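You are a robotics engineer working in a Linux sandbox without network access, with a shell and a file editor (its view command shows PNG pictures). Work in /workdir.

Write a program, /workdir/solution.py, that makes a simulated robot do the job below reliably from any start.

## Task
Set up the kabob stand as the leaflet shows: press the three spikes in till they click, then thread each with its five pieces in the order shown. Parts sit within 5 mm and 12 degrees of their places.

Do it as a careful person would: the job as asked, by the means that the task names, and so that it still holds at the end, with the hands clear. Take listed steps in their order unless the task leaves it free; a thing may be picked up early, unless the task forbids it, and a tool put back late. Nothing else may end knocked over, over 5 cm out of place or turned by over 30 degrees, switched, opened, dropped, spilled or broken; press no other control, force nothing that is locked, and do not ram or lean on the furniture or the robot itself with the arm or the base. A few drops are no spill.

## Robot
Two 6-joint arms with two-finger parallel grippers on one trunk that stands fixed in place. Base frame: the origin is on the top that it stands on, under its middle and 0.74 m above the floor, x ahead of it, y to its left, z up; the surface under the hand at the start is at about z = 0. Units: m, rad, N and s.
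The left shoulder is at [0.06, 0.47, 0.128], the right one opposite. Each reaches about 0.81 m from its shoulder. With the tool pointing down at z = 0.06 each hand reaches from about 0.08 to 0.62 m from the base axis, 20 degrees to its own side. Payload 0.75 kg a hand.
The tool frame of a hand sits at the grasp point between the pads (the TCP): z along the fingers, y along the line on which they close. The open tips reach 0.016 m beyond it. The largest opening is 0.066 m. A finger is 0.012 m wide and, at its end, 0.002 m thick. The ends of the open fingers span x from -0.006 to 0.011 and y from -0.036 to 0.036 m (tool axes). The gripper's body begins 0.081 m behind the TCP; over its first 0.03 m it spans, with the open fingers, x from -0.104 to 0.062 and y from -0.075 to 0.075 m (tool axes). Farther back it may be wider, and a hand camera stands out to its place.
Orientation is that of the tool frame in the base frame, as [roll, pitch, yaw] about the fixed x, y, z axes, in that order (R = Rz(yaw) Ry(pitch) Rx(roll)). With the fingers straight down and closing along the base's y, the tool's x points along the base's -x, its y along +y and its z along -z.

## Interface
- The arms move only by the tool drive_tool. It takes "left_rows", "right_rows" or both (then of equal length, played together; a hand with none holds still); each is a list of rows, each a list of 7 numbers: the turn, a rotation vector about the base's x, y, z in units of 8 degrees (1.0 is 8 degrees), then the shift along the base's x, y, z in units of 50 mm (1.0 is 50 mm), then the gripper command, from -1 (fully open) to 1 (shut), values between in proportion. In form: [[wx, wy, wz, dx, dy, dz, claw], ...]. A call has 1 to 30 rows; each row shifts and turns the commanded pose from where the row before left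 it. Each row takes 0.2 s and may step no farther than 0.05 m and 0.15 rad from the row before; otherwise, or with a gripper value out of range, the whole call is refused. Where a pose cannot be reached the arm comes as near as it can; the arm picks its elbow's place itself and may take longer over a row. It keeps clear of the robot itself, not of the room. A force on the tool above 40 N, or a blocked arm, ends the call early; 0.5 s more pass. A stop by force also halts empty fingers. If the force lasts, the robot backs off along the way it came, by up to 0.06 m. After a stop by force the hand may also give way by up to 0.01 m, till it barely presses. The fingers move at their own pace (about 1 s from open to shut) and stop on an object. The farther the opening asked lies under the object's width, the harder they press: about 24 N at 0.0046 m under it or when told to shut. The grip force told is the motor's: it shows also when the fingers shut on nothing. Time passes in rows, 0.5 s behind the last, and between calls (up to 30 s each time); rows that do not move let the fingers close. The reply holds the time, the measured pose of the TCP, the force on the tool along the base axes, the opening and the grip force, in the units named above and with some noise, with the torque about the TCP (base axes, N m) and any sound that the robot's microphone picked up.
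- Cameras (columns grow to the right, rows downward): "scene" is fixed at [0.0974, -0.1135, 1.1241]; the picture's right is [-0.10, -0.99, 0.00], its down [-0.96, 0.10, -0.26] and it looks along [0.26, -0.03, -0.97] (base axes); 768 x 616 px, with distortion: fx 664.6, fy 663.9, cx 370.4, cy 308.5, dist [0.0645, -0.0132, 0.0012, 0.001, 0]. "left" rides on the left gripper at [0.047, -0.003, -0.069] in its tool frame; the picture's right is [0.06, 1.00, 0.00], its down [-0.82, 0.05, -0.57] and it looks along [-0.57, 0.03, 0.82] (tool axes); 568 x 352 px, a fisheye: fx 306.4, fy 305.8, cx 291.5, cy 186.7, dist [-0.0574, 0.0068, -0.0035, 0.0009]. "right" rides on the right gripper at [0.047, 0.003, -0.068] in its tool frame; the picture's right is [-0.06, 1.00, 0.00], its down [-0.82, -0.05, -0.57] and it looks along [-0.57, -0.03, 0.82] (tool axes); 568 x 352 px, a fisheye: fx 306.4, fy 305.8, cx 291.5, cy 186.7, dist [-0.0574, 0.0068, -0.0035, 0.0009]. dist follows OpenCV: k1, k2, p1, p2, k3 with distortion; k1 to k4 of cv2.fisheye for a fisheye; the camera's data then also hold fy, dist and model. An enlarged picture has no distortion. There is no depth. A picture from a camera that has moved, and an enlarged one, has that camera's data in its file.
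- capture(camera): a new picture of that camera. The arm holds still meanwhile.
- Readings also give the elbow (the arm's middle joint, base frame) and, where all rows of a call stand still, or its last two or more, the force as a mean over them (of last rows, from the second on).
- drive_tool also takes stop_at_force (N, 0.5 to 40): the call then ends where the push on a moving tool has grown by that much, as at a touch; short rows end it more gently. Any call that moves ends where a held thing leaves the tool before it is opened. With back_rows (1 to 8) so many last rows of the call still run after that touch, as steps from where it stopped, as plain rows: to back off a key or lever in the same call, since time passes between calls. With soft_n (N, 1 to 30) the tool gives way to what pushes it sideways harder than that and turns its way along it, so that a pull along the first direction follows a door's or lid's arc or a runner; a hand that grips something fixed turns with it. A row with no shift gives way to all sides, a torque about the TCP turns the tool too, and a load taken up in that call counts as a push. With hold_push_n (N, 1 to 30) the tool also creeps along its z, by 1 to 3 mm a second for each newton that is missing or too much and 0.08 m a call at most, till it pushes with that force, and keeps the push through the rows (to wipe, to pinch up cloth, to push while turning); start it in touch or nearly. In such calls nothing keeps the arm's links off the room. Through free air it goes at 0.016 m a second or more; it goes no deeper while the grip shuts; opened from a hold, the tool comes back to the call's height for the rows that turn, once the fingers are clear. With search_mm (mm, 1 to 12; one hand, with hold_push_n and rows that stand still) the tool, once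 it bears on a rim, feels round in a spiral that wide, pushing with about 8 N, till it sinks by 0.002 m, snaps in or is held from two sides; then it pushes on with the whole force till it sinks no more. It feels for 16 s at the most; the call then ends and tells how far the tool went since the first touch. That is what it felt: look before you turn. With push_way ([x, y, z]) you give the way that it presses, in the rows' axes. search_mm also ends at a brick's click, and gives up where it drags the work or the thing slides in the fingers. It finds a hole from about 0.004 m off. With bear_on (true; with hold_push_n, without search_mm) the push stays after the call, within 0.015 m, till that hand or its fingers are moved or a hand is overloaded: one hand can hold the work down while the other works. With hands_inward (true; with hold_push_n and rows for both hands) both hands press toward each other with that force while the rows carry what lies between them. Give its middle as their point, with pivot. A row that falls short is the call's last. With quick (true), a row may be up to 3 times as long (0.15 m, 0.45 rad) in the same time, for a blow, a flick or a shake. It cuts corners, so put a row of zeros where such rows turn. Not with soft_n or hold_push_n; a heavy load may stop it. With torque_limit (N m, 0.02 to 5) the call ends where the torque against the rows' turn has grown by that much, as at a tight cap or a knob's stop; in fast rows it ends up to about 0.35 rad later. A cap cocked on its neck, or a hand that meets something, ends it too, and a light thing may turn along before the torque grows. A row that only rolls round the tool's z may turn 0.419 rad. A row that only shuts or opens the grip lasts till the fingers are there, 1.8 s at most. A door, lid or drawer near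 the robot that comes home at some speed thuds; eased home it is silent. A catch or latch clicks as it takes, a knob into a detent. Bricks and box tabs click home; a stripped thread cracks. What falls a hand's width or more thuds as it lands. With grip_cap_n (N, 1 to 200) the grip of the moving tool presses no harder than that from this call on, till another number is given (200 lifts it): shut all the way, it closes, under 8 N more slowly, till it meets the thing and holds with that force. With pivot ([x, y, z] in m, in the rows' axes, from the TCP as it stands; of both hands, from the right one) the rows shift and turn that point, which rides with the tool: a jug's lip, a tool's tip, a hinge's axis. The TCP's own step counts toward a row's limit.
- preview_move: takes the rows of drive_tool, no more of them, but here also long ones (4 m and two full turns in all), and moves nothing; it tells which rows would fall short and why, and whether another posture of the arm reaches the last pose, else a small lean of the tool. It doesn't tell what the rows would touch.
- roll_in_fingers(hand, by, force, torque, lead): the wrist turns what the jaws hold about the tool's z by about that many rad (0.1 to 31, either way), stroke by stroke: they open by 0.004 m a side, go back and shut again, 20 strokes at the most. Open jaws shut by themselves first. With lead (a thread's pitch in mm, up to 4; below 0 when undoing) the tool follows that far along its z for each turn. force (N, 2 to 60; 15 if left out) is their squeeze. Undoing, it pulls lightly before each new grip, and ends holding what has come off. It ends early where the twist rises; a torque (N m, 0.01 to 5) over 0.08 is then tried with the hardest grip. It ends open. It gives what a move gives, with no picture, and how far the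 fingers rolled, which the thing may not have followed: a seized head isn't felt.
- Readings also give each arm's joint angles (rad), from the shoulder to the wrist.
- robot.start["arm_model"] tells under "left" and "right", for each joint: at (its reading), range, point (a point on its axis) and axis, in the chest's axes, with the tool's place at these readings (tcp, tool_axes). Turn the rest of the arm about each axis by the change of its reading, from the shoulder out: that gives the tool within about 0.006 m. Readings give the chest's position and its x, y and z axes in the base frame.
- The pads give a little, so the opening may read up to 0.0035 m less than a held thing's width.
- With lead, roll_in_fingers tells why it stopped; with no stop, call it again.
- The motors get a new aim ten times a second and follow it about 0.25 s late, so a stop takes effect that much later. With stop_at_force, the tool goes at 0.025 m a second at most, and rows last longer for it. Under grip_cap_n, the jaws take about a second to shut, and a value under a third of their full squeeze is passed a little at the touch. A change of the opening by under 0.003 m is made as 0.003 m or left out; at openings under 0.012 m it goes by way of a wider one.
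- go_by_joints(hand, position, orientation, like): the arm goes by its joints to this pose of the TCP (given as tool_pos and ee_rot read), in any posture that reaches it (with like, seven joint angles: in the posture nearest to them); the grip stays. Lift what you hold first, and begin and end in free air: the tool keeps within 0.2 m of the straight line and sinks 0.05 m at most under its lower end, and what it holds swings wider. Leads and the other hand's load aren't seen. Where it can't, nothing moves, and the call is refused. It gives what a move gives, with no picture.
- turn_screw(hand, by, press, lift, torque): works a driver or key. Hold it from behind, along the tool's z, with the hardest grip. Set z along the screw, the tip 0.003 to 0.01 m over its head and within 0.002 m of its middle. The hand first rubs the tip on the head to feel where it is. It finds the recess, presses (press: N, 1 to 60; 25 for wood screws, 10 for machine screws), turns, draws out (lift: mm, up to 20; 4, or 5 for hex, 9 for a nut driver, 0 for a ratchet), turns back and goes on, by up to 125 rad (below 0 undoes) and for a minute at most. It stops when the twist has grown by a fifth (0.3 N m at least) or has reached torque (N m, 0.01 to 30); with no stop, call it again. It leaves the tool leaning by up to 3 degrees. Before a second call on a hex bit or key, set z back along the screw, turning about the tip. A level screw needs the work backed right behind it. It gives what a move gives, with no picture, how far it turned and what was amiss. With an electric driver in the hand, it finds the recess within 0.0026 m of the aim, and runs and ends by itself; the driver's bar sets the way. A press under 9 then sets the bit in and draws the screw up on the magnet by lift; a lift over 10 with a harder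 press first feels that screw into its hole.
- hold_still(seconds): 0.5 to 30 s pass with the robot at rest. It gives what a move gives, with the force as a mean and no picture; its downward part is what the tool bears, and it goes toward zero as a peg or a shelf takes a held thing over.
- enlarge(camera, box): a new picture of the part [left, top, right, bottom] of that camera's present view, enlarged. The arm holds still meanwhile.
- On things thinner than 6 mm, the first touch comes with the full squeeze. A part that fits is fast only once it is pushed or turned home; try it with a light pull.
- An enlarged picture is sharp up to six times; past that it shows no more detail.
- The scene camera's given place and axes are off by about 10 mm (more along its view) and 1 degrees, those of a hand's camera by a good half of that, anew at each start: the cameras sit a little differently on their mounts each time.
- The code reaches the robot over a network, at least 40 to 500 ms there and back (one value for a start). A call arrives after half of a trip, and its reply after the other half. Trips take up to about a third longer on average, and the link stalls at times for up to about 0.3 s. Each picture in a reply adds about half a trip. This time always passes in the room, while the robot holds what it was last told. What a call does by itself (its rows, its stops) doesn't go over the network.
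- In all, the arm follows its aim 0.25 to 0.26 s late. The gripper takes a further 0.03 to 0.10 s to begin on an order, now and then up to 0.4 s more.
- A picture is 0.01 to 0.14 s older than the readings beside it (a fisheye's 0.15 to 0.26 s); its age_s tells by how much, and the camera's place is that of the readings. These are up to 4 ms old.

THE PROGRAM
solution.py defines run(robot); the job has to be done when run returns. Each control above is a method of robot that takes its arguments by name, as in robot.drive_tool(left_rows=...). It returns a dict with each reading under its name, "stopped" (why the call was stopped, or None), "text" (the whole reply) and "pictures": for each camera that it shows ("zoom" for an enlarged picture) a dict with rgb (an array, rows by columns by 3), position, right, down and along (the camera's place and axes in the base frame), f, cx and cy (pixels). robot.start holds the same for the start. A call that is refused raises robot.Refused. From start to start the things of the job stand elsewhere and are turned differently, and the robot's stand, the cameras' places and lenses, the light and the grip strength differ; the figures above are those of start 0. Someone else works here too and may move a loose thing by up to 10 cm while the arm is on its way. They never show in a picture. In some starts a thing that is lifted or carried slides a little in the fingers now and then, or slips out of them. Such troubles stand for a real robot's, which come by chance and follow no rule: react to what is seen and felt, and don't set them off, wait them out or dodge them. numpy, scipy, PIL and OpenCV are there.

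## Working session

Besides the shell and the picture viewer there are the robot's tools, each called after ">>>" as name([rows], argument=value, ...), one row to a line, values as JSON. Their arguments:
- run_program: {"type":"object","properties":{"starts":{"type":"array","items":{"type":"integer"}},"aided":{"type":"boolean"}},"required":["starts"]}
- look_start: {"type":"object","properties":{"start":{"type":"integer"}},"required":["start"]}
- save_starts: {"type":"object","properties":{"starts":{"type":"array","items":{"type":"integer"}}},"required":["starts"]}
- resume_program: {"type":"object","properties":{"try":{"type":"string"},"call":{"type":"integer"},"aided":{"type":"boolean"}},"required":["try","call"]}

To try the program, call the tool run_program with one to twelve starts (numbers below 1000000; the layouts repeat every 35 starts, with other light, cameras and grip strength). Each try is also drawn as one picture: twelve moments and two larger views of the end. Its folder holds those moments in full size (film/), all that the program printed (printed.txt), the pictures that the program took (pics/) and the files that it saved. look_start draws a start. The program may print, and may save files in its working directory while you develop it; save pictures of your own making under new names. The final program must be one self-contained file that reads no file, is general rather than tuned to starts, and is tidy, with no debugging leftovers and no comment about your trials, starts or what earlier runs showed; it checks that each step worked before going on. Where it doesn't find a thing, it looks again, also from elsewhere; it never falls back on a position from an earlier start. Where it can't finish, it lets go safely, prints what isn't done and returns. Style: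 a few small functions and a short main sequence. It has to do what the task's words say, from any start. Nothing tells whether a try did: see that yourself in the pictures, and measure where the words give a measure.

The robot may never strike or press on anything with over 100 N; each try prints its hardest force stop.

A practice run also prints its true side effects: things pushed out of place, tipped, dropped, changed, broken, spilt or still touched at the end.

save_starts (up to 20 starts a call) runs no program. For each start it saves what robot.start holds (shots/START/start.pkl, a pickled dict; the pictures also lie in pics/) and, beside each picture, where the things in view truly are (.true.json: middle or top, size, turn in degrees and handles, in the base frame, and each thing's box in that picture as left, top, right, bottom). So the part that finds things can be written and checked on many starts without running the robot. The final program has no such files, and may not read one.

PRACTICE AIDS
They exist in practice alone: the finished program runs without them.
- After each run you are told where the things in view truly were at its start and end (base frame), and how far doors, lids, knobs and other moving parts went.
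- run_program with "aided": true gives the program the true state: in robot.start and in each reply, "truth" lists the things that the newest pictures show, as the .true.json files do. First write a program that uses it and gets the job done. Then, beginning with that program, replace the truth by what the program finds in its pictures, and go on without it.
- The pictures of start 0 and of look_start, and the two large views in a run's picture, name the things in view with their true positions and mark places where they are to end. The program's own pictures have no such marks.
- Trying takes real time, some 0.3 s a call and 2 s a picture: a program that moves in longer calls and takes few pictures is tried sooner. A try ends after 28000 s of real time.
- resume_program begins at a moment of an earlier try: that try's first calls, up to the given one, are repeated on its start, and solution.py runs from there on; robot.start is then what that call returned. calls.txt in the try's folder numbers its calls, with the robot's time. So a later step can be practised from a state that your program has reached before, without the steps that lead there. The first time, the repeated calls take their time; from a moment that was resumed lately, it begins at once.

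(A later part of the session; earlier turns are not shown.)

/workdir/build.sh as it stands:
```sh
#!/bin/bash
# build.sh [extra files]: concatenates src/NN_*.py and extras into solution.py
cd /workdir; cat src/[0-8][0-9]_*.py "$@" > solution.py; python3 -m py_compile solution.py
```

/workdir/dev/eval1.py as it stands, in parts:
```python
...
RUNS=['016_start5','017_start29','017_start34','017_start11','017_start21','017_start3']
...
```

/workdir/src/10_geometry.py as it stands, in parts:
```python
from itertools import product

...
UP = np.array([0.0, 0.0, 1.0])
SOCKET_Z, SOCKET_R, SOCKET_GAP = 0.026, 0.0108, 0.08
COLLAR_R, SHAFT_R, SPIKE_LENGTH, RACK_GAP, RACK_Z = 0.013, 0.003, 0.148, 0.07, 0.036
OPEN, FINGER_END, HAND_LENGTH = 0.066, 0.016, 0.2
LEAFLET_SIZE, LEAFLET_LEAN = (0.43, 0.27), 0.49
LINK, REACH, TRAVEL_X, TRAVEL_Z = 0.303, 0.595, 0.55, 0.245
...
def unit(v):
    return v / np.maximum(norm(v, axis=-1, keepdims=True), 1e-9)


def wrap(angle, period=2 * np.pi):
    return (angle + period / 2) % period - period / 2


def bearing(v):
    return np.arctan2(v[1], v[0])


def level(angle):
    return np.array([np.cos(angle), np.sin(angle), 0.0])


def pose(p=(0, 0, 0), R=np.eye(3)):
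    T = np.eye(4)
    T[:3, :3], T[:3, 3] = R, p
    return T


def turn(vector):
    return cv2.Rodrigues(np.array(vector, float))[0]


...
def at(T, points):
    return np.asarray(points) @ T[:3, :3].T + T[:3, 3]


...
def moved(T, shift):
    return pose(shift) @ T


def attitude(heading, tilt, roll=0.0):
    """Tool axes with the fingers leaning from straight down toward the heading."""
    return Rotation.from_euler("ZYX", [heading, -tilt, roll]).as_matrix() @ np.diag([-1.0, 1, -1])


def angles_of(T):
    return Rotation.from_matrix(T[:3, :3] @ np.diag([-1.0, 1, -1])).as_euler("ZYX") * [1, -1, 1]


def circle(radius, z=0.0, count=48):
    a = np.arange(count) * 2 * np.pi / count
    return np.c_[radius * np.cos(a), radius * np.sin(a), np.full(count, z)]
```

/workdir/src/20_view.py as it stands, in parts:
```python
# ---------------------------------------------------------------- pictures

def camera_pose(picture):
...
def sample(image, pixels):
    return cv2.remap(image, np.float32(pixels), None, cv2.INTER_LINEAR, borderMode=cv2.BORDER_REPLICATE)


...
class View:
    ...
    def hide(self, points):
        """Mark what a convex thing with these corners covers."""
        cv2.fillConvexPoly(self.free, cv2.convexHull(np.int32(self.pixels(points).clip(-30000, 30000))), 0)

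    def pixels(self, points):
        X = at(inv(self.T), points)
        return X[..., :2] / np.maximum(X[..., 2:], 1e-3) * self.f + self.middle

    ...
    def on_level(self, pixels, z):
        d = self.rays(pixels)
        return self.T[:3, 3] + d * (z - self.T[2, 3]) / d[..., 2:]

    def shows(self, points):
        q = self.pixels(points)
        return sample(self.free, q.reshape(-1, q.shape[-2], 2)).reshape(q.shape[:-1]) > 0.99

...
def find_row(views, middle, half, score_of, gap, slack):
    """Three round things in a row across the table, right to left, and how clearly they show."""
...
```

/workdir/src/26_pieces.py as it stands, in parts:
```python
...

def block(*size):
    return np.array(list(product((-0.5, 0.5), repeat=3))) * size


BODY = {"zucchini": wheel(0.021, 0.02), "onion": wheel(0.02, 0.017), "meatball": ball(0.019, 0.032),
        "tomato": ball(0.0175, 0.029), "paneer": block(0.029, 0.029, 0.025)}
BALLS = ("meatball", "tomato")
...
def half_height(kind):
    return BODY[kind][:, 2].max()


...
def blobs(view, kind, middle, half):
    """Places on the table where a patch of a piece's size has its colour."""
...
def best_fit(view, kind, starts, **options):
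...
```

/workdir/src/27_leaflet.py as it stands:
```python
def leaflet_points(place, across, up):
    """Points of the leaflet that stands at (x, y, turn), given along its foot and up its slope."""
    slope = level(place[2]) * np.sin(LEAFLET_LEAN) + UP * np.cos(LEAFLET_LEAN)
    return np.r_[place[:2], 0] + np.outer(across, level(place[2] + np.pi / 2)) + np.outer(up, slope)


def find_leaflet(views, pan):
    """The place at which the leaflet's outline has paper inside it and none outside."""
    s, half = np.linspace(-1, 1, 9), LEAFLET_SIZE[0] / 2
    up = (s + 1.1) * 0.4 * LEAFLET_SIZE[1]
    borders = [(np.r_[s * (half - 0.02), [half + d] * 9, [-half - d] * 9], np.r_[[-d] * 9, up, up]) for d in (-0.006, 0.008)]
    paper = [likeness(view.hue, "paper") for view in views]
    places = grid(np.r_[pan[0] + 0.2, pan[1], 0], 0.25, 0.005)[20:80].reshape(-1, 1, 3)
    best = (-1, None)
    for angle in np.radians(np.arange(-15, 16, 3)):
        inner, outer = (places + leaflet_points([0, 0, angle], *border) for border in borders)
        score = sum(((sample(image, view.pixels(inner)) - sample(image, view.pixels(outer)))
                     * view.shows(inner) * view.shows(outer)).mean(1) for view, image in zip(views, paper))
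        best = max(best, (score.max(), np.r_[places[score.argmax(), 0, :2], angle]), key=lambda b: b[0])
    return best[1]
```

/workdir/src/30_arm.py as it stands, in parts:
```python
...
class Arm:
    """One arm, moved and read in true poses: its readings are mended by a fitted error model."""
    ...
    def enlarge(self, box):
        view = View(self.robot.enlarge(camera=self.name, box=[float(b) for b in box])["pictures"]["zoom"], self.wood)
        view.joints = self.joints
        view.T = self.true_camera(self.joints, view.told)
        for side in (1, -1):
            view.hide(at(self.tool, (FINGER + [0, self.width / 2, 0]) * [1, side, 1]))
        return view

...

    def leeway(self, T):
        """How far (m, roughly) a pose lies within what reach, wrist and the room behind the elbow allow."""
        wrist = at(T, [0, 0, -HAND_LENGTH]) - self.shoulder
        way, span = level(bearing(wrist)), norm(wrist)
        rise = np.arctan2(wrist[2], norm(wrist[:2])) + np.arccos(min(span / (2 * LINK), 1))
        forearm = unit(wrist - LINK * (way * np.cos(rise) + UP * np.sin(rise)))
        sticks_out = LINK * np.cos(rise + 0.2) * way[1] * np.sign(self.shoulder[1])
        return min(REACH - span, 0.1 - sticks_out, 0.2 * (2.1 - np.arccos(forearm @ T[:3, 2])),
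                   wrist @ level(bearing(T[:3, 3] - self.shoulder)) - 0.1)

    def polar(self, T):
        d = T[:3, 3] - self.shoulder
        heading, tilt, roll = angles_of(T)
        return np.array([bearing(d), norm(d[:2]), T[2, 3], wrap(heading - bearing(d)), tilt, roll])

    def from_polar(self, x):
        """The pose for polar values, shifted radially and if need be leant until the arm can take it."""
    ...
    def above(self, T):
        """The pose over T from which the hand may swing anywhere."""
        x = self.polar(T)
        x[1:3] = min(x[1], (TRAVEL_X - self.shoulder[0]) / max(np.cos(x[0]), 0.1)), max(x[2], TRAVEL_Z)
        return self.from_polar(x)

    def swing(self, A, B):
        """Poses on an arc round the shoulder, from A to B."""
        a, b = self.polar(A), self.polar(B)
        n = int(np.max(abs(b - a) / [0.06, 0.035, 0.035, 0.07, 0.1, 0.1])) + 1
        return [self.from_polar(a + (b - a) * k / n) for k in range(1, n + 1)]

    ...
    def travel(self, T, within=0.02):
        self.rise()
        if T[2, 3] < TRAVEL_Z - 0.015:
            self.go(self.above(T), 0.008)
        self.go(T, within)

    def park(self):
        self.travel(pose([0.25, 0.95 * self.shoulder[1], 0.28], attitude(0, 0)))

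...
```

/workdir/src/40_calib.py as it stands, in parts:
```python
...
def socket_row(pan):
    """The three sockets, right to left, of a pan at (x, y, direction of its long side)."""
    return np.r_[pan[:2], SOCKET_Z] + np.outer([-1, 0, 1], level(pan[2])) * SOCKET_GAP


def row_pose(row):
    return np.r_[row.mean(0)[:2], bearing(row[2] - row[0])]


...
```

```bash
cd /workdir && cat dev/exp2.py dev/exp3.py dev/load.py dev/eval1.py dev/eval3.py; python3 - <<'E'
import json,glob
f=sorted(glob.glob('shots/0/pics/*scene*.true.json'))[0]
print(open(f).read()[:2500])
E
```

```text
SURVEY=[(0.1,.2,-.25),(1.1,.22,-.25),(1.3,.28,.1),(1.1,.42,.35),(.55,.42,.35),(.7,.28,.1),(0,.28,.1),(0,.42,.35)]
def main(robot):
    np.set_printoptions(suppress=True,linewidth=200)
    L,R=Arm(robot,'left'),Arm(robot,'right')
    for a in (L,R): a.park()
    v=scene_view(robot)
    row,sc=find_row(v,np.array([.4,0,SOCKET_Z]),.45,socket_score,SOCKET_GAP,.004)
    pan=row_pose(row)
    spread=[.015,.015,.03]
    log={'start':robot.start}
    seen={}
    _e=robot.enlarge
    def enl(**k):
        r=_e(**k)
        for t in r.get('truth',[]): seen[(t['name'],tuple(np.round(t['centre'],2)))]=t
        TRUTH[0]=r.get('truth');return r
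    robot.enlarge=enl
    try:
      for a in sorted((L,R),key=lambda a:abs(a.shoulder[1]-pan[1])):
        TAG[0]='cal'
        pan=calibrate(a,pan,spread);spread=[.001,.001,.003]
        log[a.name]=a.errors;log['pan']=pan
        side=np.sign(a.shoulder[1]);TAG[0]='survey'
        for az,r,tilt in SURVEY:
            a.travel(a.from_polar([-az*side,r,.29,0,tilt,0]))
            v=a.enlarge([74,0,494,190])
        for t in list(seen.values()):
            c=np.array(t['centre'])
            if 'drip' in t['name'] or 'spike' in t['name'] or c[1]*side<0 or (t['tilt']==0 and hash(str(c))%2): continue
            TAG[0]=('hover',t);a.face(c);a.look(c,.11)
            TAG[0]=('near',t);a.look(c,.035)
        a.park()
    except Trouble as e: dbg(e)
    log['seen']=seen
    pickle.dump(log,open('log.pkl','wb'))

def main(robot):
    (L,R),log=restore(robot,'009_start0')
    L.opening=0
    d=pickle.load(open('/workdir/runs/012_start0/state.pkl','rb'));H,so=d['H'],d['so']
    h=np.radians(-61)
    L.grip(.024);st(L,'open')
    L.settle(pose(so+.07*UP-.08*level(h),attitude(h,1.0)),.003);st(L,'back')
    v=L.look([so],.1);v=L.look([so,so+.15*UP],.1)
    S,sh=fit(lambda T:spike_edges(v,T),pose(so+.004*UP),[.003]*3+[.03]*3,[.003,.0015,.001]);dbg('spike',S[:3,3]-so,S[:3,2],sh)
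    A=attitude(h,np.radians(46))
    G=pose(so+.004*UP,A)@pose([-.006,0,-.016])
    L.settle(moved(G,.01*UP),.001);st(L,'at')
    L.grip(0);st(L,'shut');v=L.look([so,so+.1*UP],.1)
    for k in range(14):
        T=G.copy();T[2,3]=L.tool[2,3]-.006
        L.drive([T],.004,rest=2);st(L,'dn')
        if L.reply['left_wrist_force'][2]>30 or 'click' in L.reply['text']:break
    dbg([(k,v) for k,v in L.reply.items() if not k.startswith(('left','right','chest','text'))])
    L.look([so,so+.1*UP],.3)
    L.opening=.024
    L.settle(pose(so+.07*UP-.08*level(h),attitude(h,1.0)),.003);st(L,'back')
    v=L.look([so],.1);v=L.look([so,so+.15*UP],.1)
import json,glob,cv2,numpy as np,sys
sys.path.insert(0,'/workdir')
def pic(f):
    j=json.load(open(f[:-4]+'.json')); 
    j['rgb']=cv2.imread(f)[...,::-1].copy()
    return j
import pickle
def views(run):
    import solution as S
    out=[]
    for d in pickle.load(open(f'/workdir/runs/{run}/views.pkl','rb')):
        T=d['T']
        v=S.View(dict(rgb=cv2.imdecode(d['png'],1),f=d['f'],cx=d['cx'],cy=d['cy'],position=T[:3,3],right=T[:3,0],down=T[:3,1],along=T[:3,2]),d.get('wood',0))
        for side in (1,-1): v.hide(S.at(d['tool'],(S.FINGER+[0,d['width']/2,0])*[1,side,1]))
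        v.tool,v.width,v.arm,v.t=d['tool'],d['width'],d['arm'],d['t'];v.extra=d;out.append(v)
    return out
def draw(v,pts=(),name='/tmp/a.png',col=(0,255,0),im=None):
    if im is None: im=np.uint8(v.rgb)[...,::-1].copy()
    for p in v.pixels(np.reshape(pts,(-1,3))):
        if abs(p).max()<3000: cv2.circle(im,tuple(np.int32(np.round(p*8))),9,col,-1,cv2.LINE_AA,3)
    if name: cv2.imwrite(name,im)
    return im
def mont(ims,n=3,sc=.7,name='/tmp/m.png'):
    ims=[cv2.resize(i,None,fx=sc,fy=sc,interpolation=cv2.INTER_AREA if sc<1 else cv2.INTER_CUBIC) for i in ims]
    H=max(i.shape[0] for i in ims);W=max(i.shape[1] for i in ims);R=(len(ims)+n-1)//n
    M=np.zeros((R*H,n*W,3),np.uint8)
    for k,i in enumerate(ims): M[k//n*H:k//n*H+i.shape[0],k%n*W:k%n*W+i.shape[1]]=i
    cv2.imwrite(name,M)
import sys;sys.path.insert(0,'dev')
from load import *
from solution import *
import time
np.set_printoptions(suppress=True,precision=1,linewidth=200)
RUNS=['016_start5','017_start29','017_start34','017_start11','017_start21','017_start3']
kindof=lambda n:[k for k in BODY if k in n][0]
if __name__=='__main__':
 for r in RUNS:
  log=pickle.load(open(f'runs/{r}/log.pkl','rb'));tr=[t for t in log['seen'].values() if 'drip' not in t['name'] and 'spike' not in t['name']]
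  V=[v for v in views(r) if v.extra['tag']=='survey'];t0=time.time()
  found=[];n=0
  for v in V:
    mid=v.on_level([284,284],0)
    for kind in BODY:
      for p in blobs(v,kind,mid,.3):
        n+=1
        T,sc=max((fit_piece([v],kind,pose(p,turn(UP*a)),[.01,.01,.006,.15,.15,.3]) for a in ((0,.5,1) if kind=='paneer' else (0,))),key=lambda f:f[1])
        found.append((sc,kind,T[:3,3],hole_darkness([v],kind,T)))
  found.sort(key=lambda f:-f[0]);keep=[]
  for f in found:
    if all(norm(f[2][:2]-g[2][:2])>.025 or f[1]!=g[1] for g in keep): keep.append(f)
  print(r,len(tr),n,round(time.time()-t0,1))
  for kind in BODY:
    s=''
    for f in keep:
      if f[1]!=kind or f[0]<.3: continue
      e=min((f[2]-t['centre'] for t in tr if kind in t['name']),key=norm)
      s+=f" {f[0]:.2f}/{f[3]:.1f}"+(f"({norm(e[:2])*1000:.0f},{e[2]*1000:.0f})" if norm(e)<.025 else f"[FALSE {f[2][0]:.2f},{f[2][1]:.2f}]")
    print('  ',kind,s)
import sys;sys.path.insert(0,'dev')
from eval1 import *
np.set_printoptions(precision=3)
ims=[]
for r in RUNS:
  log=pickle.load(open(f'runs/{r}/log.pkl','rb'));pan=log['pan']
  V=[v for v in views(r) if v.extra['tag']=='survey'];t0=time.time()
  row,sc=find_row(V,np.array([.4,pan[1],RACK_Z]),.55,collar_score,RACK_GAP,.004);t1=time.time()
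  lf=find_leaflet(V,pan)
  print(r,row[:,:2].ravel(),round(sc,2),lf,pan,round(t1-t0,1),round(time.time()-t1,1))
  s=np.linspace(0,1,20);w,h=LEAFLET_SIZE
  P=leaflet_points(lf,np.r_[s-.5,s-.5,s*0-.5,s*0+.5]*w,np.r_[s*0,s*0+1,s,s]*h)
  v=max(V,key=lambda v:v.shows(P).sum());ims.append(draw(v,P))
mont(ims,3,.7)
{"time_s": 0.0, "things": [{"name": "iron drip pan", "centre": [0.347, -0.149, 0.013], "size": [0.26, 0.13, 0.026], "yaw": -97.0, "tilt": 0, "foot_top_z": [0.0, 0.026], "box": [306, 291, 464, 371]}, {"name": "zucchini wheel", "centre": [0.488, -0.413, 0.014], "size": [0.042, 0.042, 0.02], "yaw": -97.0, "tilt": 0, "foot_top_z": [0.004, 0.024], "box": [514, 224, 541, 250]}, {"name": "beef meatball", "centre": [0.32, 0.169, 0.028], "size": [0.038, 0.038, 0.032], "yaw": -10.0, "tilt": 0, "foot_top_z": [0.012, 0.044], "box": [182, 354, 206, 376]}, {"name": "red onion wheel", "centre": [0.525, -0.223, 0.009], "size": [0.04, 0.04, 0.017], "yaw": 171.0, "tilt": 0, "foot_top_z": [0.0, 0.017], "box": [404, 217, 421, 242]}, {"name": "paneer cube", "centre": [0.345, 0.253, 0.025], "size": [0.029, 0.029, 0.025], "yaw": 145.0, "tilt": 0, "foot_top_z": [0.012, 0.037], "box": [138, 350, 158, 368]}, {"name": "yellow tomato", "centre": [0.159, -0.189, 0.015], "size": [0.035, 0.035, 0.029], "yaw": 128.0, "tilt": 0, "foot_top_z": [0.0, 0.029], "box": [411, 431, 433, 453]}, {"name": "red onion wheel", "centre": [0.39, -0.485, 0.013], "size": [0.04, 0.04, 0.017], "yaw": -88.0, "tilt": 0, "foot_top_z": [0.004, 0.021], "box": [565, 274, 591, 300]}, {"name": "paneer cube", "centre": [0.4, 0.292, 0.013], "size": [0.029, 0.029, 0.025], "yaw": 75.0, "tilt": 0, "foot_top_z": [0.0, 0.025]}, {"name": "yellow tomato", "centre": [0.583, -0.567, 0.015], "size": [0.035, 0.035, 0.029], "yaw": 136.0, "tilt":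 0, "foot_top_z": [0.0, 0.029], "box": [595, 168, 617, 188]}, {"name": "zucchini wheel", "centre": [0.506, -0.328, 0.01], "size": [0.042, 0.042, 0.02], "yaw": -60.0, "tilt": 0, "foot_top_z": [0.0, 0.02], "box": [464, 220, 489, 246]}, {"name": "beef meatball", "centre": [0.42, 0.145, 0.028], "size": [0.038, 0.038, 0.032], "yaw": -88.0, "tilt": 0, "foot_top_z": [0.012, 0.044], "box": [205, 294, 219, 309]}, {"name": "zucchini wheel", "centre": [0.175, -0.271, 0.01], "size": [0.042, 0.042, 0.02], "yaw": 61.0, "tilt": 0, "foot_top_z": [0.0, 0.02], "box": [457, 413, 485, 440]}, {"name": "beef meatball", "centre": [0.48, 0.013, 0.018], "size": [0.038, 0.038, 0.032], "yaw": -67.0, "tilt": 15, "foot_top_z": [-0.004, 0.04], "box": [272, 254, 294, 277]}, {"name": "red onion wheel", "centre": [0.14, -0.35, 0.009], "size": [0.04, 0.04, 0.017], "yaw": -71.0, "tilt": 0, "foot_top_z": [0.0, 0.017], "box": [509, 431, 536, 457]}, {"name": "paneer cube", "centre": [0.354, 0.043, 0.025], "size": [0.029, 0.029
```

View /workdir/start0/pics/000_scene.png

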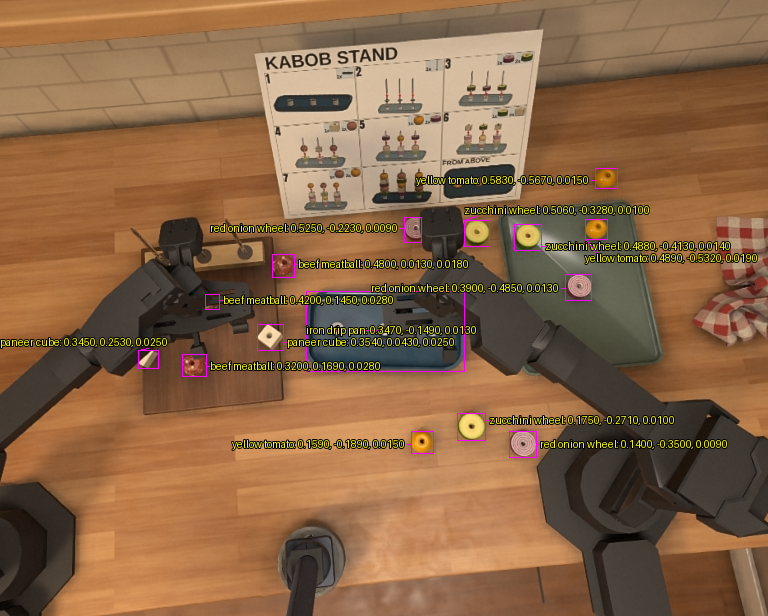

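```bash
cd /workdir && cat dev/truths.py | head -30; ls runs; tail -5 runs/009_start0/calls.txt; python3 - <<'E'
import pickle,numpy as np
s=pickle.load(open('shots/0/start.pkl','rb'))
print([k for k in s])
E
grep -h -i -E "snap|click" runs/01[0-5]*/printed.txt | head -3; sed -n 1,30p runs/015_start0/printed.txt | cut -c1-170
```

```text
import json,pickle,numpy as np
for i in range(35):
    d=pickle.load(open(f'shots/{i}/start.pkl','rb'))
    T={}
    for c in ['scene','left','right']:
        for t in json.load(open(f'shots/{i}/pics/000_{c}.true.json'))['things']:
            T[(t['name'],tuple(t['centre']))]=t
    pan=[t for t in T.values() if 'pan' in t['name'] and 'paneer' not in t['name']]
    s=d['pictures']['scene']
    print(i,len(T),[ (p['centre'],p['yaw']) for p in pan],'cam',s['position'],s['f'],s['rgb'].shape,'L',d['left_tool_pos'],'R',d['right_tool_pos'],[t['name'][:5]+str(t['tilt']) for t in T.values() if t['tilt']],set(t['name'] for t in T.values())-{'iron drip pan','zucchini wheel','beef meatball','red onion wheel','paneer cube','yellow tomato'}, d['pictures']['left']['f'],d['pictures']['left']['rgb'].shape,d['arm_model']['left']['point'][0],d['chest position'])
002_start1
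004_start0
005_start0
006_start0
006_start10
006_start2
007_start0
007_start21
007_start4
007_start9
008_start0
008_start11
008_start21
008_start4
009_start0
009_start21
010_start0
011_start0
012_start0
013_start0
014_start0
015_start11
015_start21
015_start29
015_start3
015_start34
015_start5
016_start5
017_start11
017_start21
017_start29
017_start3
017_start34
79 120.8 s drive_tool
80 120.8 s enlarge
81 124.1 s drive_tool
82 124.2 s enlarge
83 129.2 s drive_tool
['stopped', 'text', 't', 'left_tool_pos', 'left_ee_rot', 'left_wrist_force', 'left_wrist_torque', 'left_width', 'left_grip_force', 'left_joint angles', 'left_elbow', 'right_tool_pos', 'right_ee_rot', 'right_wrist_force', 'right_wrist_torque', 'right_width', 'right_grip_force', 'right_joint angles', 'right_elbow', 'chest position', 'chest axes', 'pictures', 'arm_model']
dn [ 0.3573 -0.0689  0.0483] [-60.5  46.8  -0.3] F [-3.9, 8.9, 19.3] w 0.0048 23.7  heard: snapsed: can't read runs/015_start0/printed.txt: No such file or directory
```

```bash
cd /workdir && python3 - <<'E'
import re
p='src/10_geometry.py';s=open(p).read()
s=s.replace('LEAFLET_SIZE, LEAFLET_LEAN = (0.43, 0.27), 0.49','LEAFLET_SIZE, LEAFLET_LEAN = (0.43, 0.31), 0.49')
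s=s.replace('''COLLAR_R, SHAFT_R''','''PAN_SIZE, SEATED_Z = (0.26, 0.13, 0.022), 0.029
COLLAR_R, SHAFT_R''',1)
s=s.replace('''# ---------------------------------------------------------------- pictures
''','''def lattice(size, step):
    """Points that fill a box round the origin."""
    return np.array(list(product(*(np.linspace(-s / 2, s / 2, int(np.ceil(s / step)) + 1) for s in size))))


# ---------------------------------------------------------------- pictures
''')
open(p,'w').write(s)
p='src/26_pieces.py';s=open(p).read()
s=s.replace('''def block(*size):
    return np.array(list(product((-0.5, 0.5), repeat=3))) * size


''','').replace('block(0.029, 0.029, 0.025)','lattice((0.029, 0.029, 0.025), 1)')
open(p,'w').write(s)
p='src/27_leaflet.py';s=open(p).read()
s=s.replace('up = (s + 1.1) * 0.4 * LEAFLET_SIZE[1]','up = (s + 1.1) * 0.35 * LEAFLET_SIZE[1]')+'\n'
open(p,'w').write(s)
p='src/30_arm.py';s=open(p).read()
a=s.index('    def leeway');b=s.index('    def polar')
s=s[:a]+'''    def forearm(self, T):
        """Where elbow and wrist are with the tool at a pose."""
        wrist = at(T, [0, 0, -HAND_LENGTH]) - self.shoulder
        rise = np.arctan2(wrist[2], norm(wrist[:2])) + np.arccos(min(norm(wrist) / (2 * LINK), 1))
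        return self.shoulder + [LINK * (level(bearing(wrist)) * np.cos(rise) + UP * np.sin(rise)), wrist]

    def leeway(self, T):
        """How far (m, roughly) a pose lies within what reach, wrist and the room behind the elbow allow."""
        elbow, wrist = self.forearm(T) - self.shoulder
        way = level(bearing(wrist))
        sticks_out = (0.98 * elbow @ way - 0.2 * elbow[2]) * way[1] * np.sign(self.shoulder[1])
        return min(REACH - norm(wrist), 0.1 - sticks_out, 0.2 * (2.1 - np.arccos(unit(wrist - elbow) @ T[:3, 2])),
                   wrist @ level(bearing(T[:3, 3] - self.shoulder)) - 0.1)

'''+s[b:]
open(p,'w').write(s)
E
cat > src/50_table.py <<'E'


# ---------------------------------------------------------------- what stands where

OUTER, MIDDLE = ("zucchini", "meatball", "onion", "paneer", "tomato"), ("onion", "paneer", "tomato", "zucchini", "meatball")
LAYERS = (OUTER, MIDDLE, OUTER)  # per spike from the bottom up, as on the leaflet
CLOUD = {kind: np.r_[body[::3], body[::6] * [0.5, 0.5, 1], body[:96:3] * [1, 1, 0]] for kind, body in BODY.items()}
CLOUD["paneer"] = lattice(2 * BODY["paneer"][-1], 0.01)
CLOUD["spike"] = np.concatenate([circle(COLLAR_R, 0, 12)] + [circle(SHAFT_R, z, 4) for z in np.linspace(0, SPIKE_LENGTH, 19)])
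# per view: direction inward from the shoulder, distance from it, lean of the hand
SURVEY_VIEWS = [(0.1, 0.2, -0.25), (1.1, 0.22, -0.25), (1.3, 0.28, 0.1), (1.1, 0.42, 0.35), (0.55, 0.42, 0.35),
                (0.7, 0.28, 0.1), (0, 0.28, 0.1), (0, 0.42, 0.35)]


class Thing:
    """A piece or a spike at its pose."""

    def __init__(self, kind, T):
        self.kind, self.T = kind, T

    @property
    def place(self):
        return self.T[:3, 3]

    @property
    def cloud(self):
        return at(self.T, CLOUD[self.kind])


class Table:
    """The pan with what is on it, the loose things, and the fixtures that the hands keep clear of."""

    def __init__(self, arms, pan):
        self.arms, self.pan = arms, pan
        self.stacks, self.pieces, self.spikes = [[], [], []], [], []
        posts = [(np.zeros(3), 0.03, 0.4), (np.zeros(3), 0.06, 0.03)]
        posts += [(arm.shoulder * [1, 1, 0], *size) for arm in arms for size in ((0.105, 0.03), (0.075, 0.18))]
        self.fixtures = np.concatenate([foot + circle(radius, z, 32) for foot, radius, height in posts
                                        for z in np.arange(height, 0, -0.02)])

    def seat(self, index, layer):
        """Where the piece of this layer belongs; layer -1 is the spike."""
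        heights = [2 * half_height(kind) for kind in LAYERS[index][:layer + 1]]
        z = SEATED_Z + sum(heights) - sum(heights[-1:]) / 2
        return pose(socket_row(self.pan)[index] + (z - SOCKET_Z) * UP, turn(self.pan[2] * UP))

    def stack(self, index):
        return [Thing(kind, self.seat(index, k - 1)) for k, kind in enumerate(self.stacks[index])]

    def obstacles(self, but=None):
        rim = lattice((*PAN_SIZE[:2], 0), 0.008)
        rim = rim[(abs(rim[:, :2]) > np.array(PAN_SIZE[:2]) / 2 - 0.01).any(1)]
        pan = [at(pose([*self.pan[:2], PAN_SIZE[2]], turn(self.pan[2] * UP)), rim)]
        pan += [socket + circle(0.013, 0, 12) for socket in socket_row(self.pan)]
        things = self.pieces + self.spikes + [thing for index in range(3) for thing in self.stack(index)]
        return np.concatenate([self.fixtures] + pan + [thing.cloud for thing in things if thing is not but])

    def hide_stacks(self, view):
        for index in range(3):
            for thing in self.stack(index)[1:]:
                view.hide(thing.cloud)
        return view


def look_round(table, shift=0.0):
    """Pictures of the whole table from both hands."""
    views = []
    for arm in table.arms:
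        for inward, radius, lean in SURVEY_VIEWS:
            arm.travel(arm.from_polar([-(inward + shift) * np.sign(arm.shoulder[1]), radius + 0.1 * shift, 0.29, 0, lean, 0]))
            views.append(table.hide_stacks(arm.enlarge([74, 0, 494, 190])))
        arm.park()
    return views


def spot_pieces(view, kind, middle, half):
    """Pieces of a kind in a picture, each as (agreement, pose)."""
    yaws = (0, 0.5, 1) if kind == "paneer" else (0,)
    return [best_fit(view, kind, [pose(place, turn(UP * yaw)) for yaw in yaws], spread=(0.009, 0.2))[::-1]
            for place in blobs(view, kind, middle, half)]


def note_pieces(table, views):
    """List the loose pieces: of each kind the clearest, as many as are not threaded yet."""
    found = [(agreement, Thing(kind, T)) for view in views for kind in BODY
             for agreement, T in spot_pieces(view, kind, view.on_level(view.middle, 0), 0.3)]
    table.pieces = []
    for agreement, piece in sorted(found, key=lambda f: -f[0]):
        known = [p.kind for p in table.pieces] + sum(table.stacks, [])
        apart = all(norm((piece.place - other.place)[:2]) > 0.026 for other in table.pieces)
        if agreement > 0.4 and apart and known.count(piece.kind) < 3:
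            table.pieces.append(piece)


def note_fixtures(table, views):
    """Find the leaflet, the rack and its spikes; tells whether the rack was seen."""
    face = lattice((*LEAFLET_SIZE, 0), 0.014) + [0, LEAFLET_SIZE[1] / 2, 0]
    leaflet = leaflet_points(find_leaflet(views, table.pan), face[:, 0], face[:, 1])
    row, score = find_row(views, np.array([0.15, table.pan[1], RACK_Z]), 0.55, collar_score, RACK_GAP, 0.004)
    if score < 0.15:
        return False
    rack = at(pose(row.mean(0) - 0.003 * UP, turn(row_pose(row)[2] * UP)), lattice((0.21, 0.05, 0), 0.01))
    table.fixtures = np.r_[table.fixtures, leaflet, leaflet[::3] + [0.08, 0, 0], rack]
    table.spikes = [Thing("spike", pose(place)) for place in row]
    return True


def bare_spots(views):
    """Places between the two arms where the worktop itself shows."""
    spots = lattice((0.3, 0.44, 0), 0.02) + [0.27, 0, 0]
    discs = spots[:, None] + np.r_[circle(0.015, 0, 8), circle(0.035, 0, 16)]
    off = [np.where(view.shows(discs), norm(sample(view.hue, view.pixels(discs))[..., :2], axis=2), 1) for view in views]
    return spots[np.min(off, 0).max(1) < 0.09]
E
cat > src/55_plan.py <<'E'


# ---------------------------------------------------------------- choosing poses that touch nothing

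# one half of the hand as boxes in tool axes (x, y, z from; x, y, z to); a finger's y counts from its pad
FINGER_BOXES = np.array([[-0.007, 0, 0, 0.007, 0.008, 0.016], [-0.011, 0, -0.02, 0.011, 0.017, 0],
                         [-0.018, 0, -0.05, 0.018, 0.032, -0.02], [-0.022, 0, -0.081, 0.022, 0.045, -0.05]])
BODY_BOXES = np.array([[-0.022, 0, -0.16, 0.022, 0.075, -0.081], [-0.104, 0, -0.16, -0.02, 0.022, -0.104],
                       [0.02, 0, -0.11, 0.062, 0.015, -0.062], [-0.035, 0, -0.24, 0.035, 0.04, -0.16]])
BODY_CORNERS = np.array([corner for box in BODY_BOXES for corner in product(box[::3], (-box[4], box[4]), box[2::3])])
FINGER_TIP = np.array([0.006, 0, FINGER_END])
MARGIN, LOW_CLUTTER, SIDE_WALL = 0.003, 0.022, 0.615


def opening_for(kind):
    return 0.024 if kind == "spike" else 2 * BODY[kind][:, 0].max() + 0.013


def hold_of(kind, lean, height=0.006):
    """The tool's pose in the frame of a thing that it holds; the finger tips stay above a piece's underside."""
    R = attitude(0, lean)
    if kind == "spike":
        return pose(height * UP - R @ FINGER_TIP, R)
    T = pose(R @ [0, 0, -0.006], R)
    return moved(T, UP * max(0.003 - half_height(kind) - at(T, FINGER_TIP * [np.sign(lean), 1, 1])[2], 0))


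def room(arm, T, opening, points):
    """The least gap, up to 15 mm, between the hand and forearm at a pose and anything else."""
    boxes = np.r_[FINGER_BOXES + np.tile([0, opening / 2, 0], 2), BODY_BOXES]
    X = at(inv(T), points)
    X[:, 1] = abs(X[:, 1])
    X = X[(X[:, 1] < 0.095) & (abs(X[:, 0] + 0.02) < 0.1) & (X[:, 2] < 0.035)][:, None]
    hand = norm(np.maximum(np.maximum(boxes[:, :3] - X, X - boxes[:, 3:]), 0), axis=2).min(initial=0.015)
    elbow, wrist = arm.forearm(T)
    tall = points[points[:, 2] > 0.1] - wrist
    along = np.clip(tall @ (elbow - wrist) / LINK ** 2, 0, 0.7)
    forearm = norm(tall - np.outer(along, elbow - wrist), axis=1).min(initial=1) - 0.04
    corners = at(T, BODY_CORNERS)
    wall = max(SIDE_WALL, abs(T[1, 3]) + 0.065) - abs(corners[:, 1]).max()
    return min(hand, forearm, wall, corners[:, 2].min() - LOW_CLUTTER)


def ranked(arm, options, opening, points, top):
    """Of (cost, pose, ...) options, the best first, those to which the hand can come straight down from a height."""
    rated = []
    for cost, T, *rest in options:
        summit = moved(T, UP * max(top - T[2, 3], 0.06))
        leeway = min(arm.leeway(T), arm.leeway(summit))
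        gap = room(arm, T, opening, points) if leeway > 0 else 0
        if gap > MARGIN:
            cost += 0.004 / gap + 0.004 / (leeway + 0.004) + 0.2 * arm.polar(T)[3] ** 2
            rated.append((cost, T, summit, *rest))
    for cost, T, summit, *rest in sorted(rated, key=lambda r: r[0]):
        way = [moved(T, UP * z) for z in np.arange(0.015, summit[2, 3] - T[2, 3], 0.02)]
        if all(room(arm, P, opening, points) > MARGIN for P in way + arm.swing(summit, arm.above(summit))):
            yield cost, T, *rest


def best(arm, options, opening, points, top=0.0):
    return next(ranked(arm, options, opening, points, top), None)


def headings(kind, frame):
    """A thing's frame turned about its axis in all ways that look the same."""
    count = 4 if kind == "paneer" else 36
    return [frame @ pose(R=turn(UP * 2 * np.pi * k / count)) for k in range(count)]
E
```

```text
(no output)
```

```bash
cd /workdir && cat >> src/55_plan.py <<'E'


def unevenness(view, G, opening, z):
    """How much the colour varies where the fingers come down: a rim or an edge may be there."""
    patch = lattice((0.024, 0.024, 0), 0.004) + [0, opening / 2 + 0.008, 0.008]
    spots = np.array([at(G, patch * [1, side, 1]) * [1, 1, 0] + z * UP for side in (1, -1)])
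    seen = view.shows(spots)
    return sum(norm(hue[ok][:, :2].std(0)) if ok.sum() > 9 else 0.1 for hue, ok in zip(sample(view.hue, view.pixels(spots)), seen))


def grasps(thing, frame, hold):
    """Options (cost, tool pose, the frame turned to suit) for taking a thing from above."""
    opening, floor = opening_for(thing.kind), thing.cloud[:, 2].min()
    tips = lattice((0.012, opening + 0.004, 0), 1) + FINGER_END * UP
    for way in (frame, frame @ pose(R=turn([np.pi, 0, 0])))[:1 if thing.kind == "spike" else 2]:
        for P in headings(thing.kind, way):
            G = P @ hold
            if G[2, 2] < -0.5 and abs(G[2, 1]) < 0.35:
                cost = 3 * abs(G[2, 1]) + (8 * unevenness(thing.view, G, opening, floor + 0.004) if thing.view else 0)
                yield cost, moved(G, UP * max(floor + 0.003 - at(G, tips)[:, 2].min(), 0)), P


def plan_take(table, arm, thing, frame, hold):
    top = thing.place[2] + SPIKE_LENGTH + 0.03 if thing.kind == "spike" else 0
    return best(arm, grasps(thing, frame, hold), opening_for(thing.kind), table.obstacles(thing), top)


def plan_put(table, arm, thing, seats, hold):
    """The best (cost, tool pose, seat) at which to let a thing go; a piece may slide the last bit."""
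    drops = (0,) if thing.kind == "spike" else (0.002, 0.01, 0.018, 0.026, 0.034)
    options = [(40 * drop, moved(P @ hold, drop * UP), P) for P in seats for drop in drops]
    return best(arm, options, opening_for(thing.kind), table.obstacles(thing), SEATED_Z + SPIKE_LENGTH + 0.04)


def plan_puts(table, thing, seat):
    """All (cost, arm, hold) with which a thing could be brought home to its seat."""
    spike, found = thing.kind == "spike", []
    for arm, lean in product(table.arms, (0.72, 0.8, 0.9, 1.0) if spike else (0.35, 0.44, 0.52, 0.6, 0.78, 0.96)):
        put = plan_put(table, arm, thing, headings(thing.kind, seat), hold_of(thing.kind, lean, 0.002))
        for height in ((0.007, 0.025, 0.045) if spike else (0,)) if put else ():
            found.append((put[0] + 20 * height + abs(lean - (0.8 if spike else 0.48)), arm, hold_of(thing.kind, lean, height)))
    return sorted(found, key=lambda f: f[0])


def plan_direct(table, thing, puts):
    """The best (cost, arm, tool pose, frame) for taking a thing so that it can go straight to its seat."""
    plans = []
    for cost, arm, hold in puts:
        take = plan_take(table, arm, thing, thing.T, hold) if all(cost + 0.5 < plan[0] for plan in plans) else None
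        if take:
            plans.append((cost + take[0], arm, *take[1:]))
    return min(plans, key=lambda plan: plan[0], default=None)


def resting_frame(piece):
    """The frame whose z stays up when a piece is set down elsewhere."""
    if piece.T[2, 2] < 0.7 and piece.kind in BALLS:
        return pose(piece.place)
    ways = [piece.T @ pose(R=turn(level(a * np.pi / 2) * np.pi / 2)) for a in range(4 * (piece.kind == "paneer"))]
    return max(ways + [piece.T], key=lambda T: T[2, 2])


def plan_set_down(table, arm, piece, H, frame_in_hand, puts):
    """A tool pose at which to set a held piece on the worktop, if possible so that it can be threaded from there."""
    points, options = table.obstacles(piece), []
    gaps = np.array([norm((points - spot)[:, :2], axis=1).min() for spot in table.spots])
    for spot, gap in zip(table.spots, gaps):
        if gap > 0.04 and np.allclose(wrap(spot[:2], 0.04), wrap(table.spots[gaps.argmax(), :2], 0.04), atol=0.005):
            for angle in np.arange(-3, 3.1, 0.5):
                T = pose(spot, turn(angle * UP)) @ inv(frame_in_hand)
                T = moved(T, -UP * at(T @ H, CLOUD[piece.kind])[:, 2].min())
                options += [(0.05 / gap + 3 * abs(spot[1] - table.pan[1]), T)] * (abs(arm.polar(T)[3]) < 1.3)
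    was, choices = piece.T, list(islice(ranked(arm, options, opening_for(piece.kind), points, 0), 40))
    for _, T in choices:
        piece.T = T @ H
        if not puts or plan_direct(table, piece, puts):
            break
    else:
        T = None
    piece.T = was
    return T


def plan_relay(table, piece, puts, arms):
    """The best (cost, arm, tool pose, frame) for taking a piece to a better place on the worktop."""
    takes = [(arm, lean, plan_take(table, arm, piece, resting_frame(piece), hold_of(piece.kind, lean)))
             for arm in arms for lean in (0.2, 0.35, 0.52, 0.0, -0.25, -0.5)]
    plans = [(take[0] + 0.5 * abs(lean - 0.25), arm, *take[1:]) for arm, lean, take in takes if take]
    for cost, arm, G, P in sorted(plans, key=lambda plan: plan[0]):
        if plan_set_down(table, arm, Thing(piece.kind, piece.T), inv(G) @ piece.T, inv(G) @ P, puts) is not None:
            return cost, arm, G, P
    return None
E
python3 - <<'E'
p='/workdir/src/10_geometry.py';s=open(p).read()
s=s.replace('from itertools import product','from itertools import islice, product');open(p,'w').write(s)
p='/workdir/src/50_table.py';s=open(p).read()
s=s.replace('self.kind, self.T = kind, T','self.kind, self.T, self.view = kind, T, None')
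s=s.replace('self.stacks, self.pieces, self.spikes = [[], [], []], [], []','self.stacks, self.pieces, self.spikes, self.spots = [[], [], []], [], [], []')
open(p,'w').write(s)
E
cat > dev/plan1.py <<'E'
import sys;sys.path.insert(0,'dev')
from eval1 import *
import types
np.set_printoptions(precision=3)
def setup(r):
    log=pickle.load(open(f'runs/{r}/log.pkl','rb'))
    robot=types.SimpleNamespace(start=log['start'])
    arms=Arm(robot,'left'),Arm(robot,'right')
    table=Table(arms,log['pan']);V=[v for v in views(r) if v.extra['tag']=='survey']
    t=time.time();ok=note_fixtures(table,V);t1=time.time();note_pieces(table,V);t2=time.time();table.spots=bare_spots(V)
    print(r,ok,np.array([s.place[:2] for s in table.spikes]).ravel(),len(table.pieces),len(table.spots),round(t1-t,1),round(t2-t1,1),'pan',table.pan)
    tr=[t for t in log['seen'].values() if 'drip' not in t['name'] and 'spike' not in t['name']]
    for p in table.pieces:
        t=min(tr,key=lambda t:norm(p.place-t['centre']))
        if norm(p.place-t['centre'])>.015 or p.kind not in t['name']: print('  off',p.kind,p.place,t['name'],t['centre'])
        p.T=pose(t['centre'],turn(UP*np.radians(t['yaw']))@turn([np.radians(t['tilt']),0,0]))
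    return table
def sim(table):
    out=[];t0=time.time()
    for index in range(3):
        seat=table.seat(index,-1)
        puts=plan_puts(table,table.spikes[0],seat)
        plans=[(plan_direct(table,s,puts),s) for s in table.spikes];plans=[p for p in plans if p[0]]
        if plans:
            (c,arm,G,P),s=min(plans,key=lambda p:p[0][0]);out.append(f"S{arm.name[0]}{np.degrees(angles_of(G)[1]):.0f}/{(G[2,3]-s.place[2])*1000:.0f}")
        else: s=table.spikes[0];out.append('S-RELAY'+str(set(p[1].name for p in puts)))
        table.spikes.remove(s);table.stacks[index].append('spike')
    for layer in range(5):
        for index in range(3):
            kind=LAYERS[index][layer]
            need=[i for i in range(3) if kind not in table.stacks[i]]
            have=sorted([p for p in table.pieces if p.kind==kind],key=lambda p:p.place[1])
            if have:
                p=have[min(need.index(index),len(have)-1)]
                puts=plan_puts(table,p,table.seat(index,layer));pl=plan_direct(table,p,puts)
                if pl:
                    put=plan_put(table,pl[1],p,headings(kind,table.seat(index,layer)),inv(pl[3])@pl[2])
                    out.append(f"{pl[1].name[0]}{np.degrees(angles_of(pl[2])[1]):.0f}/{((put[1]@inv(pl[2])@pl[3])[2,3]-put[2][2,3])*1000:.0f}" if put else 'PUTFAIL')
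                else:
                    pl=plan_relay(table,p,puts,table.arms)
                    out.append(f"[{pl[1].name[0]}{np.degrees(angles_of(pl[2])[1]):.0f}]" if pl else f"FAIL({kind},{p.place},{len(puts)})")
                table.pieces.remove(p)
            table.stacks[index].append(kind)
    print('  ',' '.join(out),round(time.time()-t0))
if __name__=='__main__':
    from multiprocessing import Pool
    def job(r): sim(setup(r))
    for r in RUNS: job(r)
E
./build.sh; nproc; OMP_NUM_THREADS=1 python3 dev/plan1.py
```

```text
2Traceback (most recent call last):
  File "/workdir/dev/plan1.py", line 2, in <module>
    from eval1 import *
  File "/workdir/dev/eval1.py", line 3, in <module>
    from solution import *
  File "/workdir/solution.py", line 293, in <module>
    "tomato": ball(0.0175, 0.029), "paneer": lattice((0.029, 0.029, 0.025), 1)}
                                             ^^^^^^^
NameError: name 'lattice' is not defined
```

```bash
cd /workdir && cat >> src/10_geometry.py <<'E'
def lattice(size, step):
    """Points that fill a box round the origin."""
    return np.array(list(product(*(np.linspace(-s / 2, s / 2, int(np.ceil(s / step)) + 1) for s in size))))


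E
./build.sh; OMP_NUM_THREADS=1 python3 dev/plan1.py
```

```text
016_start5 True [0.456 0.173 0.458 0.241 0.458 0.311] 15 94 4.6 5.1 pan [ 0.315 -0.069  1.521]
  off meatball [0.38  0.238 0.017] beef meatball [0.37, 0.245, 0.028]Traceback (most recent call last):
  File "/workdir/dev/plan1.py", line 48, in <module>
    for r in RUNS: job(r)
                   ~~~^^^
  File "/workdir/dev/plan1.py", line 47, in job
    def job(r): sim(setup(r))
                ~~~^^^^^^^^^^
  File "/workdir/dev/plan1.py", line 40, in sim
    pl=plan_relay(table,p,puts,table.arms)
  File "/workdir/solution.py", line 946, in plan_relay
    if plan_set_down(table, arm, Thing(piece.kind, piece.T), inv(G) @ piece.T, inv(G) @ P, puts) is not None:
       ~~~~~~~~~~~~~^^^^^^^^^^^^^^^^^^^^^^^^^^^^^^^^^^^^^^^^^^^^^^^^^^^^^^^^^^^^^^^^^^^^^^^^^^^^
  File "/workdir/solution.py", line 928, in plan_set_down
    options += [(0.05 / gap + 3 * abs(spot[1] - table.pan[1]), T)] * (abs(arm.polar(T)[3]) < 1.3)
               ~~~~~~~~~~~~~~~~~~~~~~~~~~~~~~~~~~~~~~~~~~~~~~~~~~~~^~~~~~~~~~~~~~~~~~~~~~~~~~~~~~
TypeError: can't multiply sequence by non-int of type 'numpy.bool'
```

```bash
cd /workdir && python3 - <<'E'
p='/workdir/src/55_plan.py';s=open(p).read()
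a=s.index('def plan_set_down');
s=s[:a]+'''def plan_set_down(table, arm, piece, G, frame, puts):
    """A tool pose that sets a piece, held from G, on the worktop such that one of the puts can follow."""
    points, options, H = table.obstacles(piece), [], inv(G) @ piece.T
    for spot in table.spots:
        gap = norm((points - spot)[:, :2], axis=1).min()
        for angle in np.arange(-1.2, 1.3, 0.4) + bearing(spot - arm.shoulder) if gap > 0.04 else ():
            T = pose(spot, turn(angle * UP)) @ inv(frame) @ G
            options.append((0.05 / gap + 3 * abs(spot[1] - table.pan[1]), moved(T, -UP * at(T @ H, CLOUD[piece.kind])[:, 2].min())))
    for _, T in islice(ranked(arm, options, opening_for(piece.kind), points, 0), 40):
        if not puts or plan_direct(table, Thing(piece.kind, T @ H), puts):
            return T
    return None


def plan_relay(table, piece, puts, arms):
    """The best (cost, arm, tool pose, frame) for taking a piece to a better place on the worktop."""
    takes = [(arm, lean, plan_take(table, arm, piece, resting_frame(piece), hold_of(piece.kind, lean)))
             for arm in arms for lean in (0.2, 0.35, 0.52, 0.0, -0.25, -0.5)]
    plans = sorted([(take[0] + 0.5 * abs(lean - 0.25), arm, *take[1:]) for arm, lean, take in takes if take],
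                   key=lambda plan: plan[0])
    return next((plan for plan in plans if plan_set_down(table, plan[1], piece, *plan[2:], puts) is not None), None)
'''
open(p,'w').write(s)
p='/workdir/src/50_table.py';s=open(p).read()
s=s.replace('lattice((0.3, 0.44, 0), 0.02) + [0.27, 0, 0]','lattice((0.3, 0.48, 0), 0.03) + [0.27, 0, 0]')
open(p,'w').write(s)
E
./build.sh; OMP_NUM_THREADS=1 python3 dev/plan1.py
```

```text
016_start5 True [0.456 0.173 0.458 0.241 0.458 0.311] 15 57 4.7 5.5 pan [ 0.315 -0.069  1.521]
  off meatball [0.38  0.238 0.017] beef meatball [0.37, 0.245, 0.028]
   Sl46/22 Sl46/22 Sl46/22 r34/10 r34/10 r34/10 [l11] [l11] [l-29] r25/2 r30/2 l30/2 r34/10 r25/2 l30/10 r25/2 l30/2 r30/2 9
017_start29 True [0.45  0.038 0.456 0.098 0.466 0.172] 15 77 4.4 5.5 pan [ 0.374 -0.172  1.58 ]
  off meatball [0.228 0.156 0.016] beef meatball [0.219, 0.164, 0.028]
  off meatball [0.219 0.185 0.014] beef meatball [0.219, 0.164, 0.028]
   Sr46/22 Sr52/22 Sl46/22 r34/10 r34/10 r34/10 r30/2 [l30] l34/2 r25/2 r30/2 r20/2 r25/10 r25/2 r30/10 r25/2 r30/2 r30/2 8
017_start34 True [0.498 0.056 0.5   0.126 0.494 0.196] 15 78 4.4 5.8 pan [ 0.376 -0.152  1.565]
   Sr46/22 Sl52/22 Sl46/22 r34/10 r34/10 r34/10 r25/2 r-35/10 l34/2 r25/2 r30/2 r25/2 r25/10 r25/2 l10/10 r25/2 r34/2 r25/2 8
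017_start11 True [0.494 0.128 0.5   0.196 0.502 0.266] 14 105 4.6 6.1 pan [ 0.344 -0.114  1.559]
  off meatball [0.423 0.193 0.016] beef meatball [0.412, 0.198, 0.028]
   Sl57/21 Sl46/22 Sl46/22 r34/10 r34/10 l34/10 [l11] [l38] l30/2 r25/2 r30/2 r25/2 r25/10 r25/2 l30/10 r30/2 l34/2 8
017_start21 True [0.508 0.421 0.51  0.491 0.51  0.561] 15 78 4.5 5.4 pan [0.402 0.141 1.538]
  off onion [ 0.664 -0.139  0.019] red onion wheel [0.671, -0.128, 0.009]
  off paneer [ 0.412 -0.425  0.016] yellow tomato [0.417, -0.305, 0.015]
  off meatball [0.43  0.493 0.017] beef meatball [0.42, 0.495, 0.028]
   Sl46/22 Sl46/22 Sl46/22 r34/10 FAIL(onion,[ 0.671 -0.128  0.009],6) l34/10 l30/2 l30/10 l25/2 r34/2 [r-0] l25/2 r34/10 l34/2 l30/10 r34/2 l20/2 [r11] 8
017_start3 True [0.476 0.102 0.484 0.17  0.488 0.242] 15 120 4.8 6.6 pan [ 0.405 -0.15   1.593]
  off zucchini [ 0.226 -0.496  0.028] zucchini wheel [0.226, -0.494, 0.01]
  off meatball [0.406 0.175 0.015] beef meatball [0.397, 0.18, 0.028]
   Sr52/22 Sl57/21 Sl46/22 r34/10 r34/10 r34/10 [l11] r5/10 l34/2 r25/2 r30/2 r25/2 r25/10 r25/2 [l11] r30/2 r45/2 r30/2 9
```

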